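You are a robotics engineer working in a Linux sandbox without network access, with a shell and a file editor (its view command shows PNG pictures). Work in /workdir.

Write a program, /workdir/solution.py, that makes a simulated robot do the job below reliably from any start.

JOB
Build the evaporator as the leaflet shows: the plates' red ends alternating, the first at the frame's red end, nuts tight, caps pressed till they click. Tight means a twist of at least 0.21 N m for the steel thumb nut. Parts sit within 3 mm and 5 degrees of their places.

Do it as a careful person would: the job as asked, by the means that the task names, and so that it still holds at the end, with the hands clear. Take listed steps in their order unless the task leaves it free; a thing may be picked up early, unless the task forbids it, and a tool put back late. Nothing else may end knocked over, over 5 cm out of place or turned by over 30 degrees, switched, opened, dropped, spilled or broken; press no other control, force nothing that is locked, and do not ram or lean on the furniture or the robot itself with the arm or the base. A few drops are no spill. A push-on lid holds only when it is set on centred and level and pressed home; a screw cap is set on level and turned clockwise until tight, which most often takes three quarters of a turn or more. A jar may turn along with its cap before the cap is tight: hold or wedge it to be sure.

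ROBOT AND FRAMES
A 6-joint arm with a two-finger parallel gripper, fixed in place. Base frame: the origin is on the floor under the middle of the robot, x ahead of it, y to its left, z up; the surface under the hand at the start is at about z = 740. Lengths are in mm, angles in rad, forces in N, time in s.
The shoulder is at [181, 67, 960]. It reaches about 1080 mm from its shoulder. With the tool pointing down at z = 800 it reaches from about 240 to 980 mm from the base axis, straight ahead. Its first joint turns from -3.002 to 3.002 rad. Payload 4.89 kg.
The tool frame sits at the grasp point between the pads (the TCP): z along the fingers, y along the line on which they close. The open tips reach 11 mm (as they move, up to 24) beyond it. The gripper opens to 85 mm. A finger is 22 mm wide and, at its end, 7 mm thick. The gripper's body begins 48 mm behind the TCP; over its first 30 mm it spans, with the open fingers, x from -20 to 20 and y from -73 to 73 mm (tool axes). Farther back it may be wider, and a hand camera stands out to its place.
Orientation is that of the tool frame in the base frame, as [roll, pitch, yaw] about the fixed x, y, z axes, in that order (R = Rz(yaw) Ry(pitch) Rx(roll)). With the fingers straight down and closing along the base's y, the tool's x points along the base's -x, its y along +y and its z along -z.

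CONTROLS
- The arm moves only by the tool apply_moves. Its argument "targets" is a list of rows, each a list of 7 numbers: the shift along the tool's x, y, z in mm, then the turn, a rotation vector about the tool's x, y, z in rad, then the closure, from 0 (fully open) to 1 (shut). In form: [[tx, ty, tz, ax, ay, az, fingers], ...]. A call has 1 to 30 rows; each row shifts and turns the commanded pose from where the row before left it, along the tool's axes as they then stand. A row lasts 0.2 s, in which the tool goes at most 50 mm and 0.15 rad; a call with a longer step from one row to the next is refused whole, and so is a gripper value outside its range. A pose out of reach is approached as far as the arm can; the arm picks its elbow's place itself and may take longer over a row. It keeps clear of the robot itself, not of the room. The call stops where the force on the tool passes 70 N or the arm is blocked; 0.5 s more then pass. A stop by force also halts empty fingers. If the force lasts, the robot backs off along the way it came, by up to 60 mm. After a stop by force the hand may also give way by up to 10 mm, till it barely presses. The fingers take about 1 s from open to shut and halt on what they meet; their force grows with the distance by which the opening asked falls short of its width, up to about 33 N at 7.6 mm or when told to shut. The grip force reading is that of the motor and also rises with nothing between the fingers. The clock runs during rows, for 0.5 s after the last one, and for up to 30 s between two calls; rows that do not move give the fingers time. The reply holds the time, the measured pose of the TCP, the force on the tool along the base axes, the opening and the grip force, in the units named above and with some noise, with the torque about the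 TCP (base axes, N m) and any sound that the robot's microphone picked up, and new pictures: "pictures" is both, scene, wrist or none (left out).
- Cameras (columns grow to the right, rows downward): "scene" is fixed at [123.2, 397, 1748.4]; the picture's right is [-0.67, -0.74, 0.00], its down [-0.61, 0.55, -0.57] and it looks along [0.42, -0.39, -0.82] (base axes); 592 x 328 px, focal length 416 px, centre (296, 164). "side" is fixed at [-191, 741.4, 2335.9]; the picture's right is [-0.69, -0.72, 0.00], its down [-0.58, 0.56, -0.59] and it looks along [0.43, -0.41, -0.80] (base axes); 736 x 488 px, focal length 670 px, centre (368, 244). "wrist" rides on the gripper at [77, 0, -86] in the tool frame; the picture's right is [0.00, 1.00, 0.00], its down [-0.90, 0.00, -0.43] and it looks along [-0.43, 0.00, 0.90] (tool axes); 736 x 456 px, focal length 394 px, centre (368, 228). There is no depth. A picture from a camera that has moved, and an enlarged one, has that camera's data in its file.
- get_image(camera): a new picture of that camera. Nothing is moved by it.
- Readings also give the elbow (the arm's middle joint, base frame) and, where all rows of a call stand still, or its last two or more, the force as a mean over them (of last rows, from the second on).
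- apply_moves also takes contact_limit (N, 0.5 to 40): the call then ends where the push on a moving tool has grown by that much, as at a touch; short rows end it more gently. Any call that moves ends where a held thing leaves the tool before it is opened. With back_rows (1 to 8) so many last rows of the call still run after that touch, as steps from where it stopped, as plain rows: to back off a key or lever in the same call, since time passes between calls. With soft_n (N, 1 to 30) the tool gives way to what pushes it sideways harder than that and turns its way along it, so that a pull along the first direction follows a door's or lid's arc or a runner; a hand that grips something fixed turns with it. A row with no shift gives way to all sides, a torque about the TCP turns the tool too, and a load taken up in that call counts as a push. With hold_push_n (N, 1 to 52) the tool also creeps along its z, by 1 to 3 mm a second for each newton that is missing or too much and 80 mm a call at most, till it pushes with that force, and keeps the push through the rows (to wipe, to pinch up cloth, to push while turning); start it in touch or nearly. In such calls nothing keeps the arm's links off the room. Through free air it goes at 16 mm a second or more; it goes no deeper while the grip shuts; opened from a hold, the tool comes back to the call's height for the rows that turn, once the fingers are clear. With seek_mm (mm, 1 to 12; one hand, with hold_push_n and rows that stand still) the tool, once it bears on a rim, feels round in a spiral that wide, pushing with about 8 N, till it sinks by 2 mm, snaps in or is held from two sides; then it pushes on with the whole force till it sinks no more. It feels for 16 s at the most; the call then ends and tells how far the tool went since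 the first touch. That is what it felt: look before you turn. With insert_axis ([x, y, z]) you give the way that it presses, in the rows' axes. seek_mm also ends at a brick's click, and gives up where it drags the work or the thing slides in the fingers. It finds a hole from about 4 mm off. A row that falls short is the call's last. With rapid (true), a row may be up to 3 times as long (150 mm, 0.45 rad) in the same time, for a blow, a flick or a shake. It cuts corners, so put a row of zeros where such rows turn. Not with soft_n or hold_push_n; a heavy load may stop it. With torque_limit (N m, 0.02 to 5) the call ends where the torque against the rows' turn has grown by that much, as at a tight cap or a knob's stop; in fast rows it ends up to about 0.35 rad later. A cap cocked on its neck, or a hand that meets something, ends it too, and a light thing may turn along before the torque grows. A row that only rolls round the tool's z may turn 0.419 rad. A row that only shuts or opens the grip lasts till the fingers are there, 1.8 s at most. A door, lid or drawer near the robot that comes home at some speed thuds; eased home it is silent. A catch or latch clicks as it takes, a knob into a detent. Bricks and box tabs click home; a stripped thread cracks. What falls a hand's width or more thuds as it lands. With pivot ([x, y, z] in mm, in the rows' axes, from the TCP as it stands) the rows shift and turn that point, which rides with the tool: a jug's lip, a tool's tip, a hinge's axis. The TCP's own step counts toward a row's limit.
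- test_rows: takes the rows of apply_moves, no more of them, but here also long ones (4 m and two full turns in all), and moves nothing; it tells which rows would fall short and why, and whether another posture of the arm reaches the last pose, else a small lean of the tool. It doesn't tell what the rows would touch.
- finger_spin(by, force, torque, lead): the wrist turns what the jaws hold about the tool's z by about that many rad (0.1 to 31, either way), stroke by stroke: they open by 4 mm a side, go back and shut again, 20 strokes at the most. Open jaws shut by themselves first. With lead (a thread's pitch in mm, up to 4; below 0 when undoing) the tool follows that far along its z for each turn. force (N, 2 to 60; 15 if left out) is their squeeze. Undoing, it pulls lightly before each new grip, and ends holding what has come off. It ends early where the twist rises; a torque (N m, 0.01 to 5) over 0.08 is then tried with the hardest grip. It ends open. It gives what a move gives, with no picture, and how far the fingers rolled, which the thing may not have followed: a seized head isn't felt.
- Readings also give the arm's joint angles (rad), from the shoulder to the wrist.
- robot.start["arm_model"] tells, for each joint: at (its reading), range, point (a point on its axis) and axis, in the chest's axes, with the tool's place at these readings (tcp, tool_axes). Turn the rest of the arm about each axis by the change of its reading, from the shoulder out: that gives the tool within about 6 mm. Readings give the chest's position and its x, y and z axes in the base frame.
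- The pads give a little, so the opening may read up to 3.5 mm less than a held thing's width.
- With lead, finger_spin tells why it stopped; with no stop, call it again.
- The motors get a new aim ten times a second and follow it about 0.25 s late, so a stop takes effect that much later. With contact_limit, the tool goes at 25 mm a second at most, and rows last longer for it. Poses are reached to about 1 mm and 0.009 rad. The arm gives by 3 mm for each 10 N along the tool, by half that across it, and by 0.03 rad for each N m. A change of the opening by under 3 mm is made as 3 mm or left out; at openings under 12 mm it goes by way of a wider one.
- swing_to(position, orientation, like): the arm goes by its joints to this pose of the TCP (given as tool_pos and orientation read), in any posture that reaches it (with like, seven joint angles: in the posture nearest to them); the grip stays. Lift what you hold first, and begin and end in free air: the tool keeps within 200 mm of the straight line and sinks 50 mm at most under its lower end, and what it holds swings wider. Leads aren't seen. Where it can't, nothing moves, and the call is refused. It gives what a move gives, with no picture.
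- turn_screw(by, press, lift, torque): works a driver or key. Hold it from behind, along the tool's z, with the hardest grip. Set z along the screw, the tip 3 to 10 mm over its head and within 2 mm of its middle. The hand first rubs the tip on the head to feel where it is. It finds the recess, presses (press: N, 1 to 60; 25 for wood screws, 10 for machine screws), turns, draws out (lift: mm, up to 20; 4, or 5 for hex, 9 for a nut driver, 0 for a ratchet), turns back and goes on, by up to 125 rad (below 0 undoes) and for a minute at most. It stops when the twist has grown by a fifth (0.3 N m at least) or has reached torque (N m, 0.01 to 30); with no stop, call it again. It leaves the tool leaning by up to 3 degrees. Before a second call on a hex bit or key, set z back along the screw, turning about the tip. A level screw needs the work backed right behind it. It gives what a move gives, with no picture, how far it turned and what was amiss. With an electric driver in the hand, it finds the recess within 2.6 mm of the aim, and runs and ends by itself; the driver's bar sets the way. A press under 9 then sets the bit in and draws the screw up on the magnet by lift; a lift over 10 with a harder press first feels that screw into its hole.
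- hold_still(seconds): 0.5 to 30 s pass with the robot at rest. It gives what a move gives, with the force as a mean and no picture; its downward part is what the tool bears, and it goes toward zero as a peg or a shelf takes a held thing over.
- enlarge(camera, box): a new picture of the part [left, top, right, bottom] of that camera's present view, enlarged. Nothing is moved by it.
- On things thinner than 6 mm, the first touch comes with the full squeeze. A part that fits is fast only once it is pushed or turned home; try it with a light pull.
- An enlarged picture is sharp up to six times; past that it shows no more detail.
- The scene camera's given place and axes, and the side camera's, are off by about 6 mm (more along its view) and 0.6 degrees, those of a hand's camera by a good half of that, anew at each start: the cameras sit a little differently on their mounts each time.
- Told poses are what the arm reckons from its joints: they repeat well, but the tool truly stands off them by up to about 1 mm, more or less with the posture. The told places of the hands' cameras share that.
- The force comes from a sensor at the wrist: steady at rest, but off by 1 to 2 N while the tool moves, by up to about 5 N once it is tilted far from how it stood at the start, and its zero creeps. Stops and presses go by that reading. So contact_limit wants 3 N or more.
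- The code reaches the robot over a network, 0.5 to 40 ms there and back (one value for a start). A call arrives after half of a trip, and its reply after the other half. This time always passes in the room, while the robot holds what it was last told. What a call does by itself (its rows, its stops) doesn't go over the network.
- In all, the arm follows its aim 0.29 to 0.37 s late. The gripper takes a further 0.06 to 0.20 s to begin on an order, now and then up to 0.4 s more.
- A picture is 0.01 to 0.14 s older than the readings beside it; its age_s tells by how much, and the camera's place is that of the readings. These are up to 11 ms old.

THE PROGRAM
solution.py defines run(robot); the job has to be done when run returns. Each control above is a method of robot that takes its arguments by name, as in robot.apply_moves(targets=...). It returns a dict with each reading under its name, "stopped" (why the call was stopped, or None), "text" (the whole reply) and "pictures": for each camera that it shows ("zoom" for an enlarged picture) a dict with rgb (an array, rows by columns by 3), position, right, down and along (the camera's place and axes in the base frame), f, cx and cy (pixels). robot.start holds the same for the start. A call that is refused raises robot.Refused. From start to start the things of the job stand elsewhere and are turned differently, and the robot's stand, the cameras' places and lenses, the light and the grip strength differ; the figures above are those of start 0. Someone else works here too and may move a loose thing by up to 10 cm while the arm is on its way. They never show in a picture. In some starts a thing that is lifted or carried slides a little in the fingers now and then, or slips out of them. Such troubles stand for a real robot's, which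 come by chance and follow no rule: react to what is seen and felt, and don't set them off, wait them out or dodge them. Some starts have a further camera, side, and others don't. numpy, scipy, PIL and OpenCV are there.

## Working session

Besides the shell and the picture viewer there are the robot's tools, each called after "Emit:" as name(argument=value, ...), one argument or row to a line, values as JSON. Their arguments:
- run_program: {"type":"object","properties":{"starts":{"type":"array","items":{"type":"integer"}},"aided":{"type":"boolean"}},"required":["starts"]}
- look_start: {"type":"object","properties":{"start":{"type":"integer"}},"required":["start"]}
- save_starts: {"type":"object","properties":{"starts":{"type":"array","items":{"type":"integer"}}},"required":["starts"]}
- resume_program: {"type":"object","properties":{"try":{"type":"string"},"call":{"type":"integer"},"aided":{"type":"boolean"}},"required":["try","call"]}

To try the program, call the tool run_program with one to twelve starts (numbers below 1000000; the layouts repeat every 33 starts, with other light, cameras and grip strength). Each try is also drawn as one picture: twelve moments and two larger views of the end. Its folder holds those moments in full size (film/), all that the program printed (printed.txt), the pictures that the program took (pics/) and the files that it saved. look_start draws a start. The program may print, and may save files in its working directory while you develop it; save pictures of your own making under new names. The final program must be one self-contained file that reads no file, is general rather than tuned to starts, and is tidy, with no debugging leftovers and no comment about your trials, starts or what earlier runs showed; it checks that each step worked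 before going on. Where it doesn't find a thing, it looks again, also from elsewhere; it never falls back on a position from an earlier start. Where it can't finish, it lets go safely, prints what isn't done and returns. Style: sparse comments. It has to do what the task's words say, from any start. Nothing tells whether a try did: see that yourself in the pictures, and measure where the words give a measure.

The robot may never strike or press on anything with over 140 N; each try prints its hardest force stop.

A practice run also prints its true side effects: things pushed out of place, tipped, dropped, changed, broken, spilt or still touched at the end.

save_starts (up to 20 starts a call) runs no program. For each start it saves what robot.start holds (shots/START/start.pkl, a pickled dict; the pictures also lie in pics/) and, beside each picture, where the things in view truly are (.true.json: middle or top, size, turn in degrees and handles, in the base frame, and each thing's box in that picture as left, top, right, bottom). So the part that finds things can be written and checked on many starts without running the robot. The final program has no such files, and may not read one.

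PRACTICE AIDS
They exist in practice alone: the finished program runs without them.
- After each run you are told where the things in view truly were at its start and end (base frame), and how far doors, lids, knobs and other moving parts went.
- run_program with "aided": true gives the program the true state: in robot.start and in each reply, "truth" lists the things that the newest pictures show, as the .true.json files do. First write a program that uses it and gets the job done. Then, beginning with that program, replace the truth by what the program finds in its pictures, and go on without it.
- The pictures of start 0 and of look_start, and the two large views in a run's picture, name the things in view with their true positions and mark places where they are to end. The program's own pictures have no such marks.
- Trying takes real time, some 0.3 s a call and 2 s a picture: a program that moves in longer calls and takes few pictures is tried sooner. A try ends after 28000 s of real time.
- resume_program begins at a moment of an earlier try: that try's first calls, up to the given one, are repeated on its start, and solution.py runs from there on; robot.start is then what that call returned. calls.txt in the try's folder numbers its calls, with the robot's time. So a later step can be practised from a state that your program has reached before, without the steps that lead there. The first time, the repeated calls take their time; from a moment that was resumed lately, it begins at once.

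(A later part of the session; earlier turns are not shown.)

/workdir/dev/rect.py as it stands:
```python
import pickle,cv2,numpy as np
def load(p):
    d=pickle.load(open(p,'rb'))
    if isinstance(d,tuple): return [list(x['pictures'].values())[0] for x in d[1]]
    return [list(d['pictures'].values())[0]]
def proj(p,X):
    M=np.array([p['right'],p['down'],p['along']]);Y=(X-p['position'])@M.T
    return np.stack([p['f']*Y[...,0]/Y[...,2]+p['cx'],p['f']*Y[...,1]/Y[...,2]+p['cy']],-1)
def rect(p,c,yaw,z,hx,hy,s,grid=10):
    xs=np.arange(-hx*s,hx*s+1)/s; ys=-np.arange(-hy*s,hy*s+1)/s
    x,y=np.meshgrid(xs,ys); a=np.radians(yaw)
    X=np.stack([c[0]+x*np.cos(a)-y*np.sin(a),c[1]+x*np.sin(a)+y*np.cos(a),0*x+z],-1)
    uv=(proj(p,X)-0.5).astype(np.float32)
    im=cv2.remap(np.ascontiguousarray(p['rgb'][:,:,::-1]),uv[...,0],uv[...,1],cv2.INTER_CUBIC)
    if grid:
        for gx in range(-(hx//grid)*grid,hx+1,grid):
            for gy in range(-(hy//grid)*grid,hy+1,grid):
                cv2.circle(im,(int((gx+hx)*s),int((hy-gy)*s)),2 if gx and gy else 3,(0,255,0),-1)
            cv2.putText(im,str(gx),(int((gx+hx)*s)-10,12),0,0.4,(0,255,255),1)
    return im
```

Emit:
run_program(
  starts=[1,2,3,4,9,11,12,16,19,20,26,32],
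  aided=true,
)

```text
start 1: the program ran to its end; ended at 54 s after 45 calls; force stops 0; side effects: none; picture: runs/014_start1/film.png
truly, at the start (base frame, mm): evaporator frame middle [447.0, -580.0, 780.0], turned -138.0 degrees; channel plate middle [485.0, -210.0, 756.0], turned -135.0 degrees; channel plate middle [120.0, -614.0, 756.0], turned -137.0 degrees; channel plate middle [543.0, -270.0, 756.0], turned -136.0 degrees; channel plate middle [179.0, -673.0, 756.0], turned -138.0 degrees; channel plate middle [600.0, -330.0, 756.0], turned -135.0 degrees; channel plate middle [237.0, -733.0, 756.0], turned -137.0 degrees; channel plate middle [658.0, -389.0, 756.0], turned -136.0 degrees; channel plate middle [295.0, -792.0, 756.0], turned -138.0 degrees; blue pressure plate middle [315.0, -475.0, 756.0], turned 62.0 degrees; steel thumb nut middle [605.0, -99.0, 748.0], turned 99.0 degrees; steel thumb nut middle [657.0, -179.0, 748.0], turned 173.0 degrees; steel thumb nut middle [719.0, -220.0, 748.0], turned 28.0 degrees; steel thumb nut middle [788.0, -267.0, 748.0], turned 114.0 degrees; yellow port cap middle [-9.0, -739.0, 749.0], turned -94.0 degrees; yellow port cap middle [9.0, -687.0, 749.0], turned 134.0 degrees
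truly, at the end (base frame, mm): evaporator frame middle [447.0, -580.0, 780.0], turned -138.0 degrees; channel plate middle [485.0, -210.0, 756.0], turned -135.0 degrees; channel plate middle [120.0, -614.0, 756.0], turned -137.0 degrees; channel plate middle [543.0, -270.0, 756.0], turned -136.0 degrees; channel plate middle [179.0, -673.0, 756.0], turned -138.0 degrees; channel plate middle [600.0, -330.0, 756.0], turned -135.0 degrees; channel plate middle [237.0, -733.0, 756.0], turned -137.0 degrees; channel plate middle [658.0, -389.0, 756.0], turned -136.0 degrees; channel plate middle [295.0, -792.0, 756.0], turned -138.0 degrees; blue pressure plate middle [315.0, -475.0, 756.0], turned 62.0 degrees; steel thumb nut middle [605.0, -99.0, 748.0], turned 99.0 degrees; steel thumb nut middle [657.0, -179.0, 748.0], turned 173.0 degrees; steel thumb nut middle [719.0, -220.0, 748.0], turned 28.0 degrees; steel thumb nut middle [788.0, -267.0, 748.0], turned 114.0 degrees; yellow port cap middle [-9.0, -739.0, 749.0], turned -94.0 degrees; yellow port cap middle [9.0, -687.0, 749.0], turned 134.0 degrees

start 2: the program ran to its end; ended at 53 s after 45 calls; force stops 0; side effects: none; picture: runs/014_start2/film.png
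truly, at the start (base frame, mm): evaporator frame middle [455.0, -512.0, 780.0], turned 43.0 degrees; channel plate middle [509.0, -219.0, 756.0], turned -134.0 degrees; channel plate middle [155.0, -599.0, 756.0], turned -131.0 degrees; channel plate middle [568.0, -278.0, 756.0], turned -134.0 degrees; channel plate middle [219.0, -652.0, 756.0], turned -132.0 degrees; channel plate middle [626.0, -337.0, 756.0], turned -134.0 degrees; channel plate middle [283.0, -705.0, 756.0], turned -131.0 degrees; channel plate middle [685.0, -395.0, 756.0], turned -134.0 degrees; channel plate middle [347.0, -758.0, 756.0], turned -132.0 degrees; blue pressure plate middle [306.0, -406.0, 756.0], turned -135.0 degrees; steel thumb nut middle [738.0, -135.0, 748.0], turned 167.0 degrees; steel thumb nut middle [721.0, -239.0, 748.0], turned 59.0 degrees; steel thumb nut middle [811.0, -183.0, 748.0], turned 170.0 degrees; steel thumb nut middle [855.0, -366.0, 748.0], turned -107.0 degrees; yellow port cap middle [15.0, -722.0, 749.0], turned -17.0 degrees; yellow port cap middle [83.0, -758.0, 749.0], turned 155.0 degrees
truly, at the end (base frame, mm): evaporator frame middle [455.0, -512.0, 780.0], turned 43.0 degrees; channel plate middle [509.0, -219.0, 756.0], turned -134.0 degrees; channel plate middle [155.0, -599.0, 756.0], turned -131.0 degrees; channel plate middle [568.0, -278.0, 756.0], turned -134.0 degrees; channel plate middle [219.0, -652.0, 756.0], turned -132.0 degrees; channel plate middle [626.0, -337.0, 756.0], turned -134.0 degrees; channel plate middle [283.0, -705.0, 756.0], turned -131.0 degrees; channel plate middle [685.0, -395.0, 756.0], turned -134.0 degrees; channel plate middle [347.0, -758.0, 756.0], turned -132.0 degrees; blue pressure plate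 middle [306.0, -406.0, 756.0], turned -135.0 degrees; steel thumb nut middle [738.0, -135.0, 748.0], turned 167.0 degrees; steel thumb nut middle [721.0, -239.0, 748.0], turned 59.0 degrees; steel thumb nut middle [811.0, -183.0, 748.0], turned 170.0 degrees; steel thumb nut middle [855.0, -366.0, 748.0], turned -107.0 degrees; yellow port cap middle [15.0, -722.0, 749.0], turned -17.0 degrees; yellow port cap middle [83.0, -758.0, 749.0], turned 155.0 degrees

start 3: the program ran to its end; ended at 54 s after 45 calls; force stops 0; side effects: none; picture: runs/014_start3/film.png
truly, at the start (base frame, mm): evaporator frame middle [522.0, -605.0, 780.0], turned -138.0 degrees; channel plate middle [518.0, -261.0, 756.0], turned -124.0 degrees; channel plate middle [172.0, -618.0, 756.0], turned -135.0 degrees; channel plate middle [585.0, -309.0, 756.0], turned -125.0 degrees; channel plate middle [232.0, -676.0, 756.0], turned -136.0 degrees; channel plate middle [653.0, -358.0, 756.0], turned -124.0 degrees; channel plate middle [291.0, -734.0, 756.0], turned -135.0 degrees; channel plate middle [720.0, -406.0, 756.0], turned -125.0 degrees; channel plate middle [351.0, -791.0, 756.0], turned -136.0 degrees; blue pressure plate middle [395.0, -482.0, 756.0], turned -126.0 degrees; steel thumb nut middle [735.0, -207.0, 748.0], turned 125.0 degrees; steel thumb nut middle [921.0, -257.0, 748.0], turned 107.0 degrees; steel thumb nut middle [795.0, -245.0, 748.0], turned -72.0 degrees; steel thumb nut middle [877.0, -483.0, 748.0], turned -134.0 degrees; yellow port cap middle [144.0, -863.0, 749.0], turned -160.0 degrees; yellow port cap middle [205.0, -831.0, 749.0], turned -116.0 degrees
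truly, at the end (base frame, mm): evaporator frame middle [522.0, -605.0, 780.0], turned -138.0 degrees; channel plate middle [518.0, -261.0, 756.0], turned -124.0 degrees; channel plate middle [172.0, -618.0, 756.0], turned -135.0 degrees; channel plate middle [585.0, -309.0, 756.0], turned -125.0 degrees; channel plate middle [232.0, -676.0, 756.0], turned -136.0 degrees; channel plate middle [653.0, -358.0, 756.0], turned -124.0 degrees; channel plate middle [291.0, -734.0, 756.0], turned -135.0 degrees; channel plate middle [720.0, -406.0, 756.0], turned -125.0 degrees; channel plate middle [351.0, -791.0, 756.0], turned -136.0 degrees; blue pressure plate middle [395.0, -482.0, 756.0], turned -126.0 degrees; steel thumb nut middle [735.0, -207.0, 748.0], turned 125.0 degrees; steel thumb nut middle [921.0, -257.0, 748.0], turned 107.0 degrees; steel thumb nut middle [795.0, -245.0, 748.0], turned -72.0 degrees; steel thumb nut middle [877.0, -483.0, 748.0], turned -134.0 degrees; yellow port cap middle [144.0, -863.0, 749.0], turned -160.0 degrees; yellow port cap middle [205.0, -831.0, 749.0], turned -116.0 degrees

start 4: the program ran to its end; ended at 56 s after 45 calls; force stops 0; side effects: none; picture: runs/014_start4/film.png
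truly, at the start (base frame, mm): evaporator frame middle [474.0, -464.0, 780.0], turned -139.0 degrees; channel plate middle [510.0, -134.0, 756.0], turned -133.0 degrees; channel plate middle [146.0, -484.0, 756.0], turned -138.0 degrees; channel plate middle [569.0, -193.0, 756.0], turned -134.0 degrees; channel plate middle [202.0, -544.0, 756.0], turned -139.0 degrees; channel plate middle [628.0, -251.0, 756.0], turned -133.0 degrees; channel plate middle [259.0, -605.0, 756.0], turned -138.0 degrees; channel plate middle [687.0, -309.0, 756.0], turned -134.0 degrees; channel plate middle [316.0, -666.0, 756.0], turned -139.0 degrees; blue pressure plate middle [374.0, -352.0, 756.0], turned 41.0 degrees; steel thumb nut middle [678.0, -48.0, 748.0], turned -47.0 degrees; steel thumb nut middle [762.0, -184.0, 748.0], turned -34.0 degrees; steel thumb nut middle [826.0, -246.0, 748.0], turned 108.0 degrees; steel thumb nut middle [935.0, -224.0, 748.0], turned -34.0 degrees; yellow port cap middle [140.0, -672.0, 749.0], turned -49.0 degrees; yellow port cap middle [111.0, -780.0, 749.0], turned -66.0 degrees
truly, at the end (base frame, mm): evaporator frame middle [474.0, -464.0, 780.0], turned -139.0 degrees; channel plate middle [510.0, -134.0, 756.0], turned -133.0 degrees; channel plate middle [146.0, -484.0, 756.0], turned -138.0 degrees; channel plate middle [569.0, -193.0, 756.0], turned -134.0 degrees; channel plate middle [202.0, -544.0, 756.0], turned -139.0 degrees; channel plate middle [628.0, -251.0, 756.0], turned -133.0 degrees; channel plate middle [259.0, -605.0, 756.0], turned -138.0 degrees; channel plate middle [687.0, -309.0, 756.0], turned -134.0 degrees; channel plate middle [316.0, -666.0, 756.0], turned -139.0 degrees; blue pressure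 plate middle [374.0, -352.0, 756.0], turned 41.0 degrees; steel thumb nut middle [678.0, -48.0, 748.0], turned -47.0 degrees; steel thumb nut middle [762.0, -184.0, 748.0], turned -34.0 degrees; steel thumb nut middle [826.0, -246.0, 748.0], turned 108.0 degrees; steel thumb nut middle [935.0, -224.0, 748.0], turned -34.0 degrees; yellow port cap middle [140.0, -672.0, 749.0], turned -49.0 degrees; yellow port cap middle [111.0, -780.0, 749.0], turned -66.0 degrees

start 9: the program ran to its end; ended at 57 s after 45 calls; force stops 0; side effects: none; picture: runs/014_start9/film.png
truly, at the start (base frame, mm): evaporator frame middle [632.0, -413.0, 780.0], turned -127.0 degrees; channel plate middle [685.0, -61.0, 756.0], turned -141.0 degrees; channel plate middle [272.0, -449.0, 756.0], turned -134.0 degrees; channel plate middle [736.0, -126.0, 756.0], turned -142.0 degrees; channel plate middle [332.0, -506.0, 756.0], turned -135.0 degrees; channel plate middle [787.0, -192.0, 756.0], turned -141.0 degrees; channel plate middle [392.0, -563.0, 756.0], turned -134.0 degrees; channel plate middle [838.0, -257.0, 756.0], turned -142.0 degrees; channel plate middle [453.0, -621.0, 756.0], turned -135.0 degrees; blue pressure plate middle [512.0, -285.0, 756.0], turned -142.0 degrees; steel thumb nut middle [902.0, 58.0, 748.0], turned 140.0 degrees; steel thumb nut middle [829.0, 49.0, 748.0], turned -8.0 degrees; steel thumb nut middle [909.0, -12.0, 748.0], turned -46.0 degrees; steel thumb nut middle [890.0, -100.0, 748.0], turned 3.0 degrees; yellow port cap middle [156.0, -578.0, 749.0], turned -64.0 degrees; yellow port cap middle [255.0, -675.0, 749.0], turned -131.0 degrees
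truly, at the end (base frame, mm): evaporator frame middle [632.0, -413.0, 780.0], turned -127.0 degrees; channel plate middle [685.0, -61.0, 756.0], turned -141.0 degrees; channel plate middle [272.0, -449.0, 756.0], turned -134.0 degrees; channel plate middle [736.0, -126.0, 756.0], turned -142.0 degrees; channel plate middle [332.0, -506.0, 756.0], turned -135.0 degrees; channel plate middle [787.0, -192.0, 756.0], turned -141.0 degrees; channel plate middle [392.0, -563.0, 756.0], turned -134.0 degrees; channel plate middle [838.0, -257.0, 756.0], turned -142.0 degrees; channel plate middle [453.0, -621.0, 756.0], turned -135.0 degrees; blue pressure plate middle [512.0, -285.0, 756.0], turned -142.0 degrees; steel thumb nut middle [902.0, 58.0, 748.0], turned 140.0 degrees; steel thumb nut middle [829.0, 49.0, 748.0], turned -8.0 degrees; steel thumb nut middle [909.0, -12.0, 748.0], turned -46.0 degrees; steel thumb nut middle [890.0, -100.0, 748.0], turned 3.0 degrees; yellow port cap middle [156.0, -578.0, 749.0], turned -64.0 degrees; yellow port cap middle [255.0, -675.0, 749.0], turned -131.0 degrees

start 11: the program ran to its end; ended at 55 s after 45 calls; force stops 0; side effects: none; picture: runs/014_start11/film.png
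truly, at the start (base frame, mm): evaporator frame middle [536.0, -534.0, 780.0], turned -122.0 degrees; channel plate middle [576.0, -245.0, 756.0], turned -122.0 degrees; channel plate middle [227.0, -598.0, 756.0], turned -133.0 degrees; channel plate middle [645.0, -291.0, 756.0], turned -123.0 degrees; channel plate middle [289.0, -654.0, 756.0], turned -134.0 degrees; channel plate middle [714.0, -337.0, 756.0], turned -122.0 degrees; channel plate middle [350.0, -710.0, 756.0], turned -133.0 degrees; channel plate middle [784.0, -383.0, 756.0], turned -123.0 degrees; channel plate middle [411.0, -766.0, 756.0], turned -134.0 degrees; blue pressure plate middle [398.0, -423.0, 756.0], turned -146.0 degrees; steel thumb nut middle [799.0, -78.0, 748.0], turned 84.0 degrees; steel thumb nut middle [792.0, -170.0, 748.0], turned 123.0 degrees; steel thumb nut middle [934.0, -303.0, 748.0], turned -104.0 degrees; steel thumb nut middle [999.0, -291.0, 748.0], turned 136.0 degrees; yellow port cap middle [250.0, -859.0, 749.0], turned 67.0 degrees; yellow port cap middle [236.0, -799.0, 749.0], turned -4.0 degrees
truly, at the end (base frame, mm): evaporator frame middle [536.0, -534.0, 780.0], turned -122.0 degrees; channel plate middle [576.0, -245.0, 756.0], turned -122.0 degrees; channel plate middle [227.0, -598.0, 756.0], turned -133.0 degrees; channel plate middle [645.0, -291.0, 756.0], turned -123.0 degrees; channel plate middle [289.0, -654.0, 756.0], turned -134.0 degrees; channel plate middle [714.0, -337.0, 756.0], turned -122.0 degrees; channel plate middle [350.0, -710.0, 756.0], turned -133.0 degrees; channel plate middle [784.0, -383.0, 756.0], turned -123.0 degrees; channel plate middle [411.0, -766.0, 756.0], turned -134.0 degrees; blue pressure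 plate middle [398.0, -423.0, 756.0], turned -146.0 degrees; steel thumb nut middle [799.0, -78.0, 748.0], turned 84.0 degrees; steel thumb nut middle [792.0, -170.0, 748.0], turned 123.0 degrees; steel thumb nut middle [934.0, -303.0, 748.0], turned -104.0 degrees; steel thumb nut middle [999.0, -291.0, 748.0], turned 136.0 degrees; yellow port cap middle [250.0, -859.0, 749.0], turned 67.0 degrees; yellow port cap middle [236.0, -799.0, 749.0], turned -4.0 degrees

start 12: the program ran to its end; ended at 57 s after 45 calls; force stops 0; side effects: none; picture: runs/014_start12/film.png
truly, at the start (base frame, mm): evaporator frame middle [593.0, -582.0, 780.0], turned -133.0 degrees; channel plate middle [663.0, -319.0, 756.0], turned -130.0 degrees; channel plate middle [272.0, -674.0, 756.0], turned -125.0 degrees; channel plate middle [725.0, -374.0, 756.0], turned -131.0 degrees; channel plate middle [341.0, -720.0, 756.0], turned -126.0 degrees; channel plate middle [787.0, -429.0, 756.0], turned -130.0 degrees; channel plate middle [410.0, -766.0, 756.0], turned -125.0 degrees; channel plate middle [849.0, -484.0, 756.0], turned -131.0 degrees; channel plate middle [479.0, -812.0, 756.0], turned -126.0 degrees; blue pressure plate middle [482.0, -494.0, 756.0], turned -137.0 degrees; steel thumb nut middle [905.0, -268.0, 748.0], turned 80.0 degrees; steel thumb nut middle [815.0, -142.0, 748.0], turned 41.0 degrees; steel thumb nut middle [862.0, -304.0, 748.0], turned 77.0 degrees; steel thumb nut middle [1026.0, -415.0, 748.0], turned -51.0 degrees; yellow port cap middle [177.0, -864.0, 749.0], turned 44.0 degrees; yellow port cap middle [330.0, -875.0, 749.0], turned -148.0 degrees
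truly, at the end (base frame, mm): evaporator frame middle [593.0, -582.0, 780.0], turned -133.0 degrees; channel plate middle [663.0, -319.0, 756.0], turned -130.0 degrees; channel plate middle [272.0, -674.0, 756.0], turned -125.0 degrees; channel plate middle [725.0, -374.0, 756.0], turned -131.0 degrees; channel plate middle [341.0, -720.0, 756.0], turned -126.0 degrees; channel plate middle [787.0, -429.0, 756.0], turned -130.0 degrees; channel plate middle [410.0, -766.0, 756.0], turned -125.0 degrees; channel plate middle [849.0, -484.0, 756.0], turned -131.0 degrees; channel plate middle [479.0, -812.0, 756.0], turned -126.0 degrees; blue pressure plate middle [482.0, -494.0, 756.0], turned -137.0 degrees; steel thumb nut middle [905.0, -268.0, 748.0], turned 80.0 degrees; steel thumb nut middle [815.0, -142.0, 748.0], turned 41.0 degrees; steel thumb nut middle [862.0, -304.0, 748.0], turned 77.0 degrees; steel thumb nut middle [1026.0, -415.0, 748.0], turned -51.0 degrees; yellow port cap middle [177.0, -864.0, 749.0], turned 44.0 degrees; yellow port cap middle [330.0, -875.0, 749.0], turned -148.0 degrees

start 16: the program ran to its end; ended at 57 s after 45 calls; force stops 0; side effects: none; picture: runs/014_start16/film.png
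truly, at the start (base frame, mm): evaporator frame middle [627.0, -544.0, 780.0], turned -130.0 degrees; channel plate middle [651.0, -219.0, 756.0], turned -133.0 degrees; channel plate middle [284.0, -615.0, 756.0], turned -128.0 degrees; channel plate middle [709.0, -278.0, 756.0], turned -134.0 degrees; channel plate middle [350.0, -666.0, 756.0], turned -129.0 degrees; channel plate middle [768.0, -336.0, 756.0], turned -133.0 degrees; channel plate middle [416.0, -716.0, 756.0], turned -128.0 degrees; channel plate middle [827.0, -395.0, 756.0], turned -134.0 degrees; channel plate middle [482.0, -766.0, 756.0], turned -129.0 degrees; blue pressure plate middle [485.0, -454.0, 756.0], turned -141.0 degrees; steel thumb nut middle [826.0, -184.0, 748.0], turned -92.0 degrees; steel thumb nut middle [883.0, -127.0, 748.0], turned -8.0 degrees; steel thumb nut middle [901.0, -242.0, 748.0], turned -37.0 degrees; steel thumb nut middle [955.0, -201.0, 748.0], turned -110.0 degrees; yellow port cap middle [213.0, -909.0, 749.0], turned 144.0 degrees; yellow port cap middle [273.0, -899.0, 749.0], turned 144.0 degrees
truly, at the end (base frame, mm): evaporator frame middle [627.0, -544.0, 780.0], turned -130.0 degrees; channel plate middle [651.0, -219.0, 756.0], turned -133.0 degrees; channel plate middle [284.0, -615.0, 756.0], turned -128.0 degrees; channel plate middle [709.0, -278.0, 756.0], turned -134.0 degrees; channel plate middle [350.0, -666.0, 756.0], turned -129.0 degrees; channel plate middle [768.0, -336.0, 756.0], turned -133.0 degrees; channel plate middle [416.0, -716.0, 756.0], turned -128.0 degrees; channel plate middle [827.0, -395.0, 756.0], turned -134.0 degrees; channel plate middle [482.0, -766.0, 756.0], turned -129.0 degrees; blue pressure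 plate middle [485.0, -454.0, 756.0], turned -141.0 degrees; steel thumb nut middle [826.0, -184.0, 748.0], turned -92.0 degrees; steel thumb nut middle [883.0, -127.0, 748.0], turned -8.0 degrees; steel thumb nut middle [901.0, -242.0, 748.0], turned -37.0 degrees; steel thumb nut middle [955.0, -201.0, 748.0], turned -110.0 degrees; yellow port cap middle [213.0, -909.0, 749.0], turned 144.0 degrees; yellow port cap middle [273.0, -899.0, 749.0], turned 144.0 degrees

start 19: the program ran to its end; ended at 55 s after 45 calls; force stops 0; side effects: none; picture: runs/014_start19/film.png
truly, at the start (base frame, mm): evaporator frame middle [585.0, -421.0, 780.0], turned 41.0 degrees; channel plate middle [595.0, -96.0, 756.0], turned -130.0 degrees; channel plate middle [215.0, -482.0, 756.0], turned -130.0 degrees; channel plate middle [657.0, -151.0, 756.0], turned -131.0 degrees; channel plate middle [279.0, -534.0, 756.0], turned -131.0 degrees; channel plate middle [720.0, -206.0, 756.0], turned -130.0 degrees; channel plate middle [344.0, -587.0, 756.0], turned -130.0 degrees; channel plate middle [782.0, -261.0, 756.0], turned -131.0 degrees; channel plate middle [408.0, -639.0, 756.0], turned -131.0 degrees; blue pressure plate middle [435.0, -291.0, 756.0], turned -131.0 degrees; steel thumb nut middle [754.0, 75.0, 748.0], turned 174.0 degrees; steel thumb nut middle [778.0, -26.0, 748.0], turned -81.0 degrees; steel thumb nut middle [878.0, -116.0, 748.0], turned -27.0 degrees; steel thumb nut middle [938.0, -162.0, 748.0], turned 160.0 degrees; yellow port cap middle [155.0, -714.0, 749.0], turned 124.0 degrees; yellow port cap middle [198.0, -643.0, 749.0], turned -9.0 degrees
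truly, at the end (base frame, mm): evaporator frame middle [585.0, -421.0, 780.0], turned 41.0 degrees; channel plate middle [595.0, -96.0, 756.0], turned -130.0 degrees; channel plate middle [215.0, -482.0, 756.0], turned -130.0 degrees; channel plate middle [657.0, -151.0, 756.0], turned -131.0 degrees; channel plate middle [279.0, -534.0, 756.0], turned -131.0 degrees; channel plate middle [720.0, -206.0, 756.0], turned -130.0 degrees; channel plate middle [344.0, -587.0, 756.0], turned -130.0 degrees; channel plate middle [782.0, -261.0, 756.0], turned -131.0 degrees; channel plate middle [408.0, -639.0, 756.0], turned -131.0 degrees; blue pressure plate middle [435.0, -291.0, 756.0], turned -131.0 degrees; steel thumb nut middle [754.0, 75.0, 748.0], turned 174.0 degrees; steel thumb nut middle [778.0, -26.0, 748.0], turned -81.0 degrees; steel thumb nut middle [878.0, -116.0, 748.0], turned -27.0 degrees; steel thumb nut middle [938.0, -162.0, 748.0], turned 160.0 degrees; yellow port cap middle [155.0, -714.0, 749.0], turned 124.0 degrees; yellow port cap middle [198.0, -643.0, 749.0], turned -9.0 degrees

start 20: the program ran to its end; ended at 52 s after 45 calls; force stops 0; side effects: none; picture: runs/014_start20/film.png
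truly, at the start (base frame, mm): evaporator frame middle [533.0, -597.0, 780.0], turned -133.0 degrees; channel plate middle [529.0, -235.0, 756.0], turned -132.0 degrees; channel plate middle [150.0, -638.0, 756.0], turned -125.0 degrees; channel plate middle [589.0, -292.0, 756.0], turned -133.0 degrees; channel plate middle [219.0, -685.0, 756.0], turned -126.0 degrees; channel plate middle [649.0, -349.0, 756.0], turned -132.0 degrees; channel plate middle [287.0, -731.0, 756.0], turned -125.0 degrees; channel plate middle [710.0, -406.0, 756.0], turned -133.0 degrees; channel plate middle [356.0, -778.0, 756.0], turned -126.0 degrees; blue pressure plate middle [379.0, -476.0, 756.0], turned -128.0 degrees; steel thumb nut middle [723.0, -160.0, 748.0], turned -113.0 degrees; steel thumb nut middle [758.0, -196.0, 748.0], turned -49.0 degrees; steel thumb nut middle [873.0, -425.0, 748.0], turned 52.0 degrees; steel thumb nut middle [829.0, -222.0, 748.0], turned 173.0 degrees; yellow port cap middle [46.0, -756.0, 749.0], turned -96.0 degrees; yellow port cap middle [106.0, -786.0, 749.0], turned -110.0 degrees
truly, at the end (base frame, mm): evaporator frame middle [533.0, -597.0, 780.0], turned -133.0 degrees; channel plate middle [529.0, -235.0, 756.0], turned -132.0 degrees; channel plate middle [150.0, -638.0, 756.0], turned -125.0 degrees; channel plate middle [589.0, -292.0, 756.0], turned -133.0 degrees; channel plate middle [219.0, -685.0, 756.0], turned -126.0 degrees; channel plate middle [649.0, -349.0, 756.0], turned -132.0 degrees; channel plate middle [287.0, -731.0, 756.0], turned -125.0 degrees; channel plate middle [710.0, -406.0, 756.0], turned -133.0 degrees; channel plate middle [356.0, -778.0, 756.0], turned -126.0 degrees; blue pressure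 plate middle [379.0, -476.0, 756.0], turned -128.0 degrees; steel thumb nut middle [723.0, -160.0, 748.0], turned -113.0 degrees; steel thumb nut middle [758.0, -196.0, 748.0], turned -49.0 degrees; steel thumb nut middle [873.0, -425.0, 748.0], turned 52.0 degrees; steel thumb nut middle [829.0, -222.0, 748.0], turned 173.0 degrees; yellow port cap middle [46.0, -756.0, 749.0], turned -96.0 degrees; yellow port cap middle [106.0, -786.0, 749.0], turned -110.0 degrees

start 26: the program ran to its end; ended at 56 s after 45 calls; force stops 0; side effects: none; picture: runs/014_start26/film.png
truly, at the start (base frame, mm): evaporator frame middle [676.0, -525.0, 780.0], turned -139.0 degrees; channel plate middle [691.0, -187.0, 756.0], turned -131.0 degrees; channel plate middle [337.0, -535.0, 756.0], turned -137.0 degrees; channel plate middle [752.0, -243.0, 756.0], turned -132.0 degrees; channel plate middle [395.0, -595.0, 756.0], turned -138.0 degrees; channel plate middle [814.0, -299.0, 756.0], turned -131.0 degrees; channel plate middle [452.0, -655.0, 756.0], turned -137.0 degrees; channel plate middle [875.0, -355.0, 756.0], turned -132.0 degrees; channel plate middle [510.0, -715.0, 756.0], turned -138.0 degrees; blue pressure plate middle [577.0, -402.0, 756.0], turned -133.0 degrees; steel thumb nut middle [844.0, -122.0, 748.0], turned -11.0 degrees; steel thumb nut middle [952.0, -96.0, 748.0], turned 69.0 degrees; steel thumb nut middle [902.0, -164.0, 748.0], turned -161.0 degrees; steel thumb nut middle [981.0, -256.0, 748.0], turned -145.0 degrees; yellow port cap middle [159.0, -685.0, 749.0], turned -165.0 degrees; yellow port cap middle [276.0, -682.0, 749.0], turned 173.0 degrees
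truly, at the end (base frame, mm): evaporator frame middle [676.0, -525.0, 780.0], turned -139.0 degrees; channel plate middle [691.0, -187.0, 756.0], turned -131.0 degrees; channel plate middle [337.0, -535.0, 756.0], turned -137.0 degrees; channel plate middle [752.0, -243.0, 756.0], turned -132.0 degrees; channel plate middle [395.0, -595.0, 756.0], turned -138.0 degrees; channel plate middle [814.0, -299.0, 756.0], turned -131.0 degrees; channel plate middle [452.0, -655.0, 756.0], turned -137.0 degrees; channel plate middle [875.0, -355.0, 756.0], turned -132.0 degrees; channel plate middle [510.0, -715.0, 756.0], turned -138.0 degrees; blue pressure plate middle [577.0, -402.0, 756.0], turned -133.0 degrees; steel thumb nut middle [844.0, -122.0, 748.0], turned -11.0 degrees; steel thumb nut middle [952.0, -96.0, 748.0], turned 69.0 degrees; steel thumb nut middle [902.0, -164.0, 748.0], turned -161.0 degrees; steel thumb nut middle [981.0, -256.0, 748.0], turned -145.0 degrees; yellow port cap middle [159.0, -685.0, 749.0], turned -165.0 degrees; yellow port cap middle [276.0, -682.0, 749.0], turned 173.0 degrees

start 32: the program ran to its end; ended at 55 s after 45 calls; force stops 0; side effects: none; picture: runs/014_start32/film.png
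truly, at the start (base frame, mm): evaporator frame middle [608.0, -551.0, 780.0], turned -146.0 degrees; channel plate middle [640.0, -206.0, 756.0], turned -123.0 degrees; channel plate middle [290.0, -580.0, 756.0], turned -136.0 degrees; channel plate middle [708.0, -253.0, 756.0], turned -124.0 degrees; channel plate middle [349.0, -638.0, 756.0], turned -137.0 degrees; channel plate middle [776.0, -300.0, 756.0], turned -123.0 degrees; channel plate middle [408.0, -697.0, 756.0], turned -136.0 degrees; channel plate middle [844.0, -347.0, 756.0], turned -124.0 degrees; channel plate middle [466.0, -756.0, 756.0], turned -137.0 degrees; blue pressure plate middle [483.0, -392.0, 756.0], turned -133.0 degrees; steel thumb nut middle [791.0, -70.0, 748.0], turned 81.0 degrees; steel thumb nut middle [825.0, -109.0, 748.0], turned -139.0 degrees; steel thumb nut middle [934.0, -189.0, 748.0], turned 65.0 degrees; steel thumb nut middle [1008.0, -173.0, 748.0], turned 96.0 degrees; yellow port cap middle [291.0, -782.0, 749.0], turned 57.0 degrees; yellow port cap middle [353.0, -856.0, 749.0], turned 167.0 degrees
truly, at the end (base frame, mm): evaporator frame middle [608.0, -551.0, 780.0], turned -146.0 degrees; channel plate middle [640.0, -206.0, 756.0], turned -123.0 degrees; channel plate middle [290.0, -580.0, 756.0], turned -136.0 degrees; channel plate middle [708.0, -253.0, 756.0], turned -124.0 degrees; channel plate middle [349.0, -638.0, 756.0], turned -137.0 degrees; channel plate middle [776.0, -300.0, 756.0], turned -123.0 degrees; channel plate middle [408.0, -697.0, 756.0], turned -136.0 degrees; channel plate middle [844.0, -347.0, 756.0], turned -124.0 degrees; channel plate middle [466.0, -756.0, 756.0], turned -137.0 degrees; blue pressure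 plate middle [483.0, -392.0, 756.0], turned -133.0 degrees; steel thumb nut middle [791.0, -70.0, 748.0], turned 81.0 degrees; steel thumb nut middle [825.0, -109.0, 748.0], turned -139.0 degrees; steel thumb nut middle [934.0, -189.0, 748.0], turned 65.0 degrees; steel thumb nut middle [1008.0, -173.0, 748.0], turned 96.0 degrees; yellow port cap middle [291.0, -782.0, 749.0], turned 57.0 degrees; yellow port cap middle [353.0, -856.0, 749.0], turned 167.0 degrees
```

```bash
cd /workdir; ls runs; cat runs/0[12]*/printed.txt | grep short | grep -v "^go" | cut -c1-400 | tail -20
```

```text
003_start0
004_start0
005_start0
006_start0
007_start0
008_start0
009_start0
010_start0
011_start0
012_start0
013_start0
014_start1
014_start11
014_start12
014_start16
014_start19
014_start2
014_start20
014_start26
014_start3
014_start32
014_start4
014_start9
```

```bash
cd /workdir && cat > dev/sheet.py <<'EOF'
import sys,cv2,numpy as np,pickle
d=pickle.load(open(sys.argv[1]+'/data.pkl','rb')); I=[]
for k,v in d.items():
    if k in('truth','start'): continue
    for p in v[1]:
        im=cv2.resize(np.ascontiguousarray(p['rgb'][:,:,::-1]),(460,285),interpolation=cv2.INTER_AREA); cv2.putText(im,k,(5,20),0,.7,(0,0,255),2); I.append(im)
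I+=[I[0]*0]*(-len(I)%4)
cv2.imwrite('/workdir/m1.png',np.vstack([np.hstack(I[i:i+4]) for i in range(0,len(I),4)]))
EOF
python3 dev/sheet.py runs/014_start12
```

```text
(no output)
```

View /workdir/m1.png

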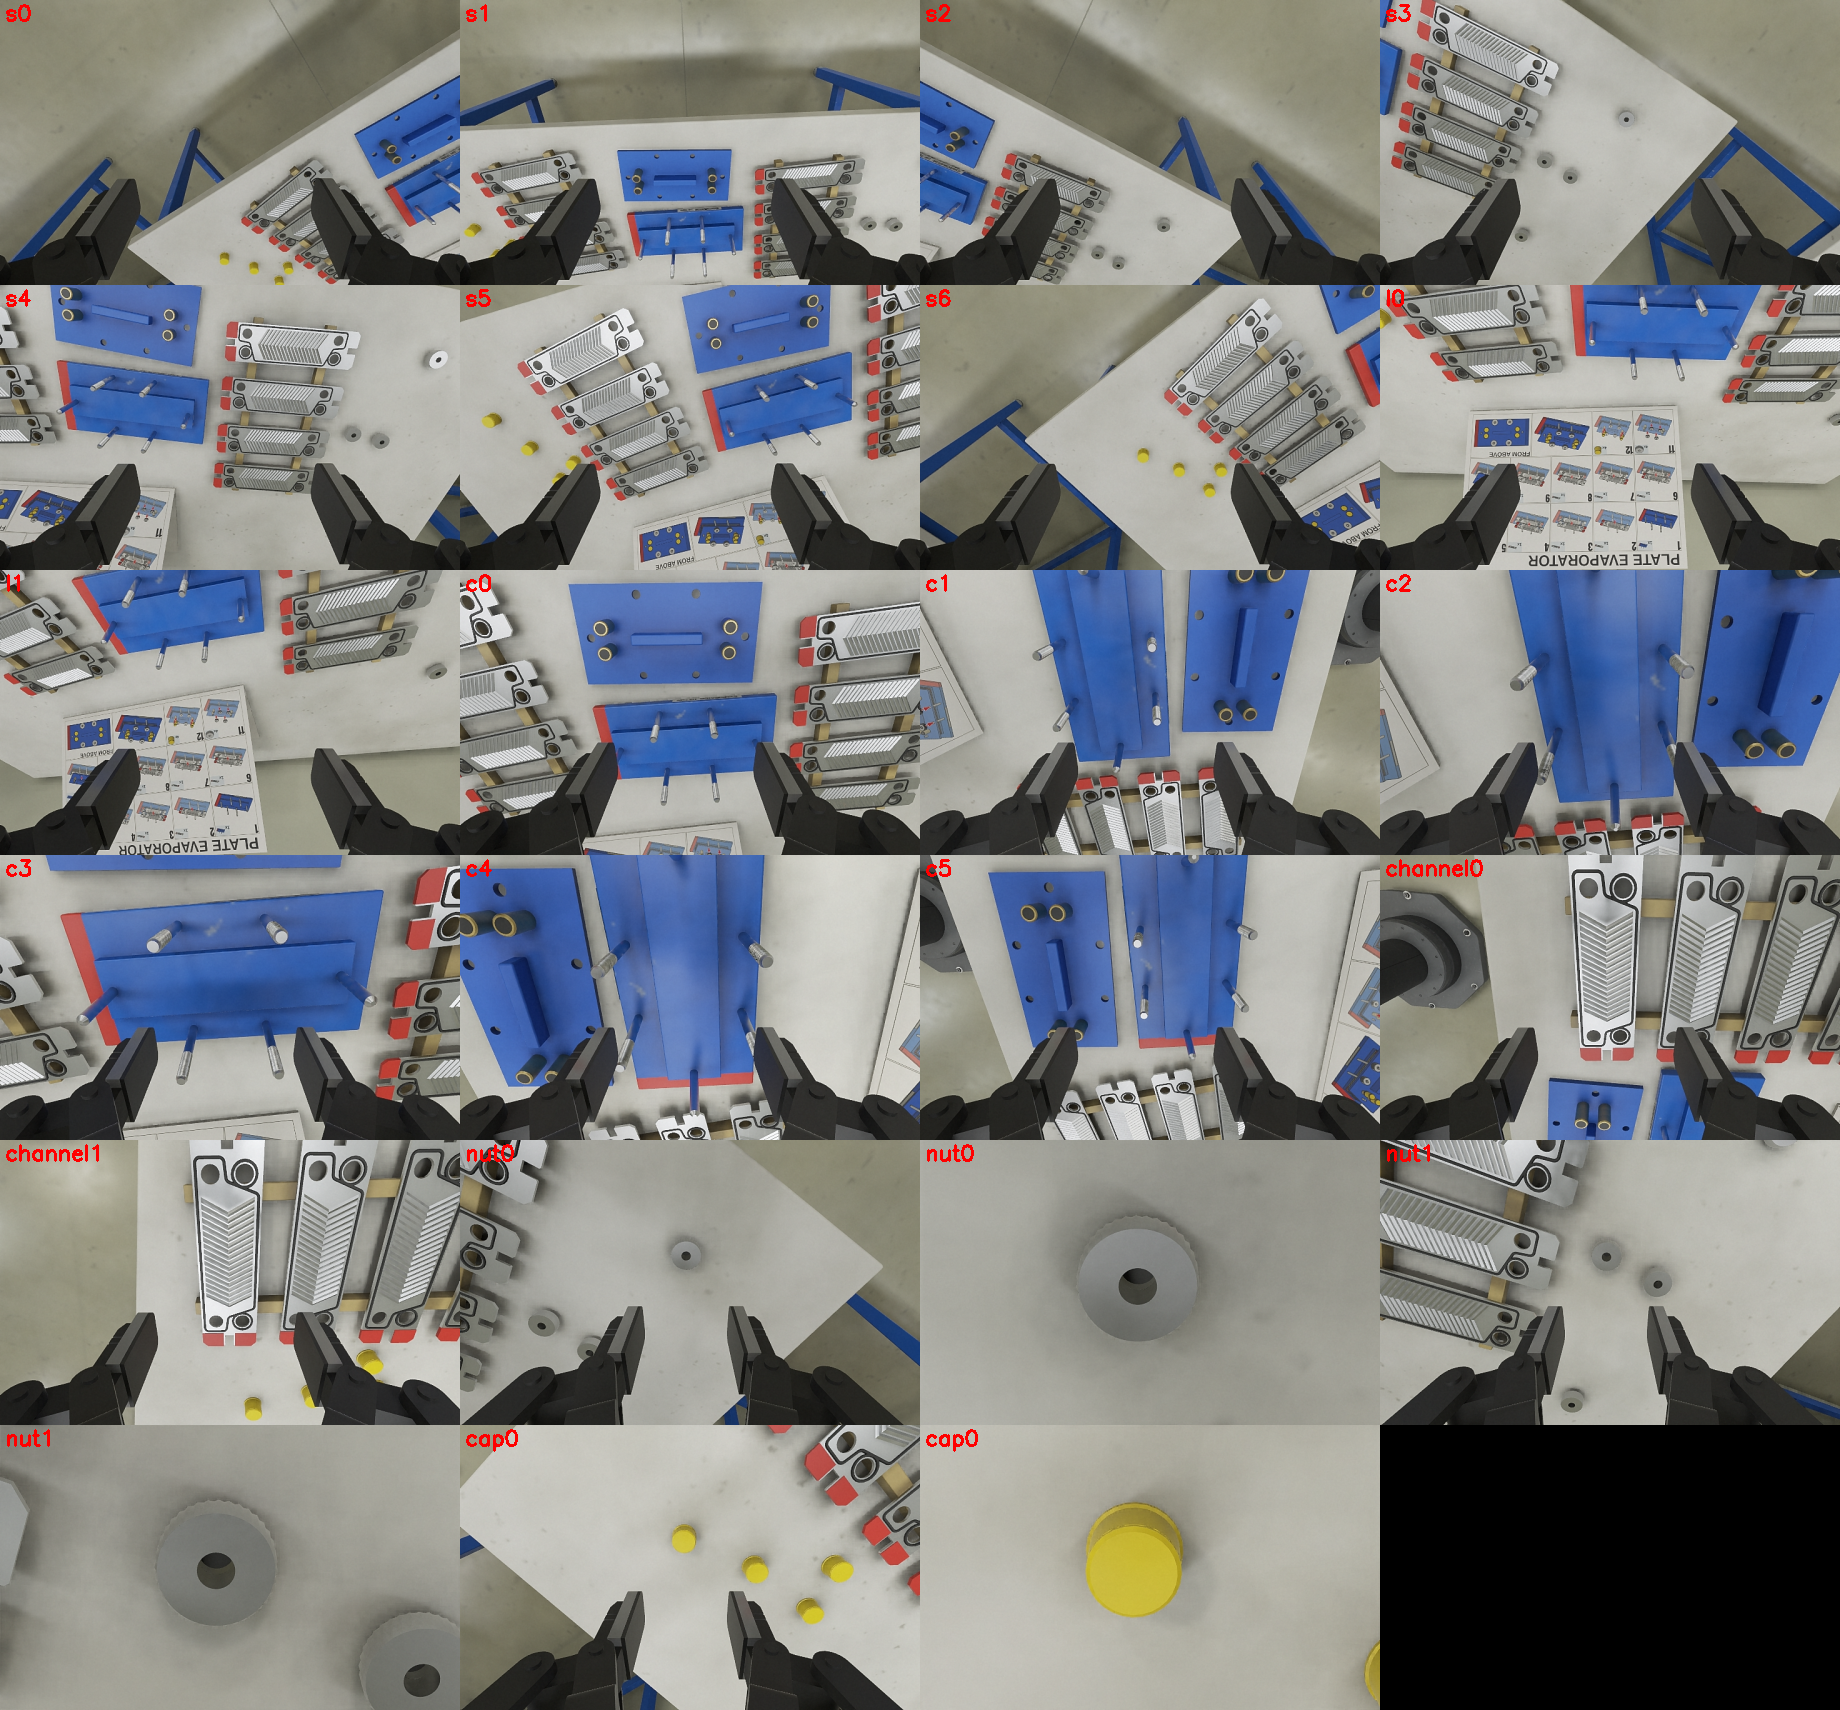

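```bash
cd /workdir && sed -n 1,30p dev/fit3.py; python3 - <<'EOF'
import pickle,cv2,numpy as np
I=[]
for f,i in [('runs/008_start0/nuthand.pkl',1),('runs/008_start0/nutover.pkl',1),('runs/010_start0/over3346.pkl',0),('runs/010_start0/over3346.pkl',1),('runs/007_start0/over3.pkl',0),('runs/007_start0/over4.pkl',0),('runs/007_start0/pside.pkl',0),('runs/007_start0/pover.pkl',0)]:
    r,L=pickle.load(open(f,'rb')); I.append(cv2.resize(np.ascontiguousarray(list(L[i]['pictures'].values())[0]['rgb'][:,:,::-1]),(736,456)))
cv2.imwrite('m1.png',np.vstack([np.hstack(I[i:i+2]) for i in range(0,len(I),2)]))
EOF
```

```text
from vis0 import *
from rect import load
import sys
D=dict(fL=120,fW=60,fz=14,fr=1.5,fb=4,redx=104,sx=33,sy=46,sz=81,sr=3.2,px=91,pz=77,pr=1.5,
 qL=105,qW=57,qz=6,hx=33,hy=46,hpx=91,hr=4.75,ox=69,oy=13.5,oz=32,orr=5.5,z0=0,z1=0,k1=0,fs=0)
def frame(D):
    g=type('o',(),D); r=g.fr; L,W,z=g.fL-r,g.fW-r,g.fz-r; dr=z-g.fb-r
    M=[line((-L+4,-W,z),(g.redx-4,-W,z),BLUE,50,dr,r),line((g.redx-4,W,z),(-L+4,W,z),BLUE,50,dr,r),line((-L,W-4,z),(-L,-W+4,z),BLUE,30,dr,r),
       line((L,-W+4,z),(L,W-4,z),RED,30,dr,r),line((g.redx,-W+4,g.fz),(g.redx,W-4,g.fz),BLUE,30)]
    for a in(-1,1):
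        for b in(-1,1): M.append(ring(a*g.sx,b*g.sy,g.sz,g.sr,ANY,16))
    return np.vstack(M)
def press(D):
    g=type('o',(),D); L,W,z=g.qL,g.qW,g.qz
    M=[line((-L+3,-W,z),(L-3,-W,z),BLUE,50,z),line((L-3,W,z),(-L+3,W,z),BLUE,50,z),line((-L,W-3,z),(-L,-W+3,z),BLUE,30,z),line((L,-W+3,z),(L,W-3,z),BLUE,30,z)]
    for a in(-1,1):
        M.append(ring(a*g.hpx,0,z,g.hr,BLUE,12,z,hole=True))
        for b in(-1,1):
            M.append(ring(a*g.hx,b*g.hy,z,g.hr,BLUE,12,z,hole=True))
            M.append(ring(a*g.ox,b*g.oy,g.oz,g.orr,DARK,20))
    return np.vstack(M)
P='../runs/004_start0/'
obs=[]
for i in range(5): obs+=[(0,View(p)) for p in load(P+f'frame{i}.pkl')]
for i in range(4): obs+=[(1,View(p)) for p in load(P+f'press{i}.pkl')]
for p in load(P+'obl0.pkl')[1:3]: obs+=[(1,View(p))]
for p in load(P+'obl0.pkl')[3:]: obs+=[(0,View(p))]
mods=[frame,press]
poses=np.array([[672,-93,740,np.radians(-75)],[475,-86,740,np.radians(-86)]],float)
cal=np.zeros(6)
```

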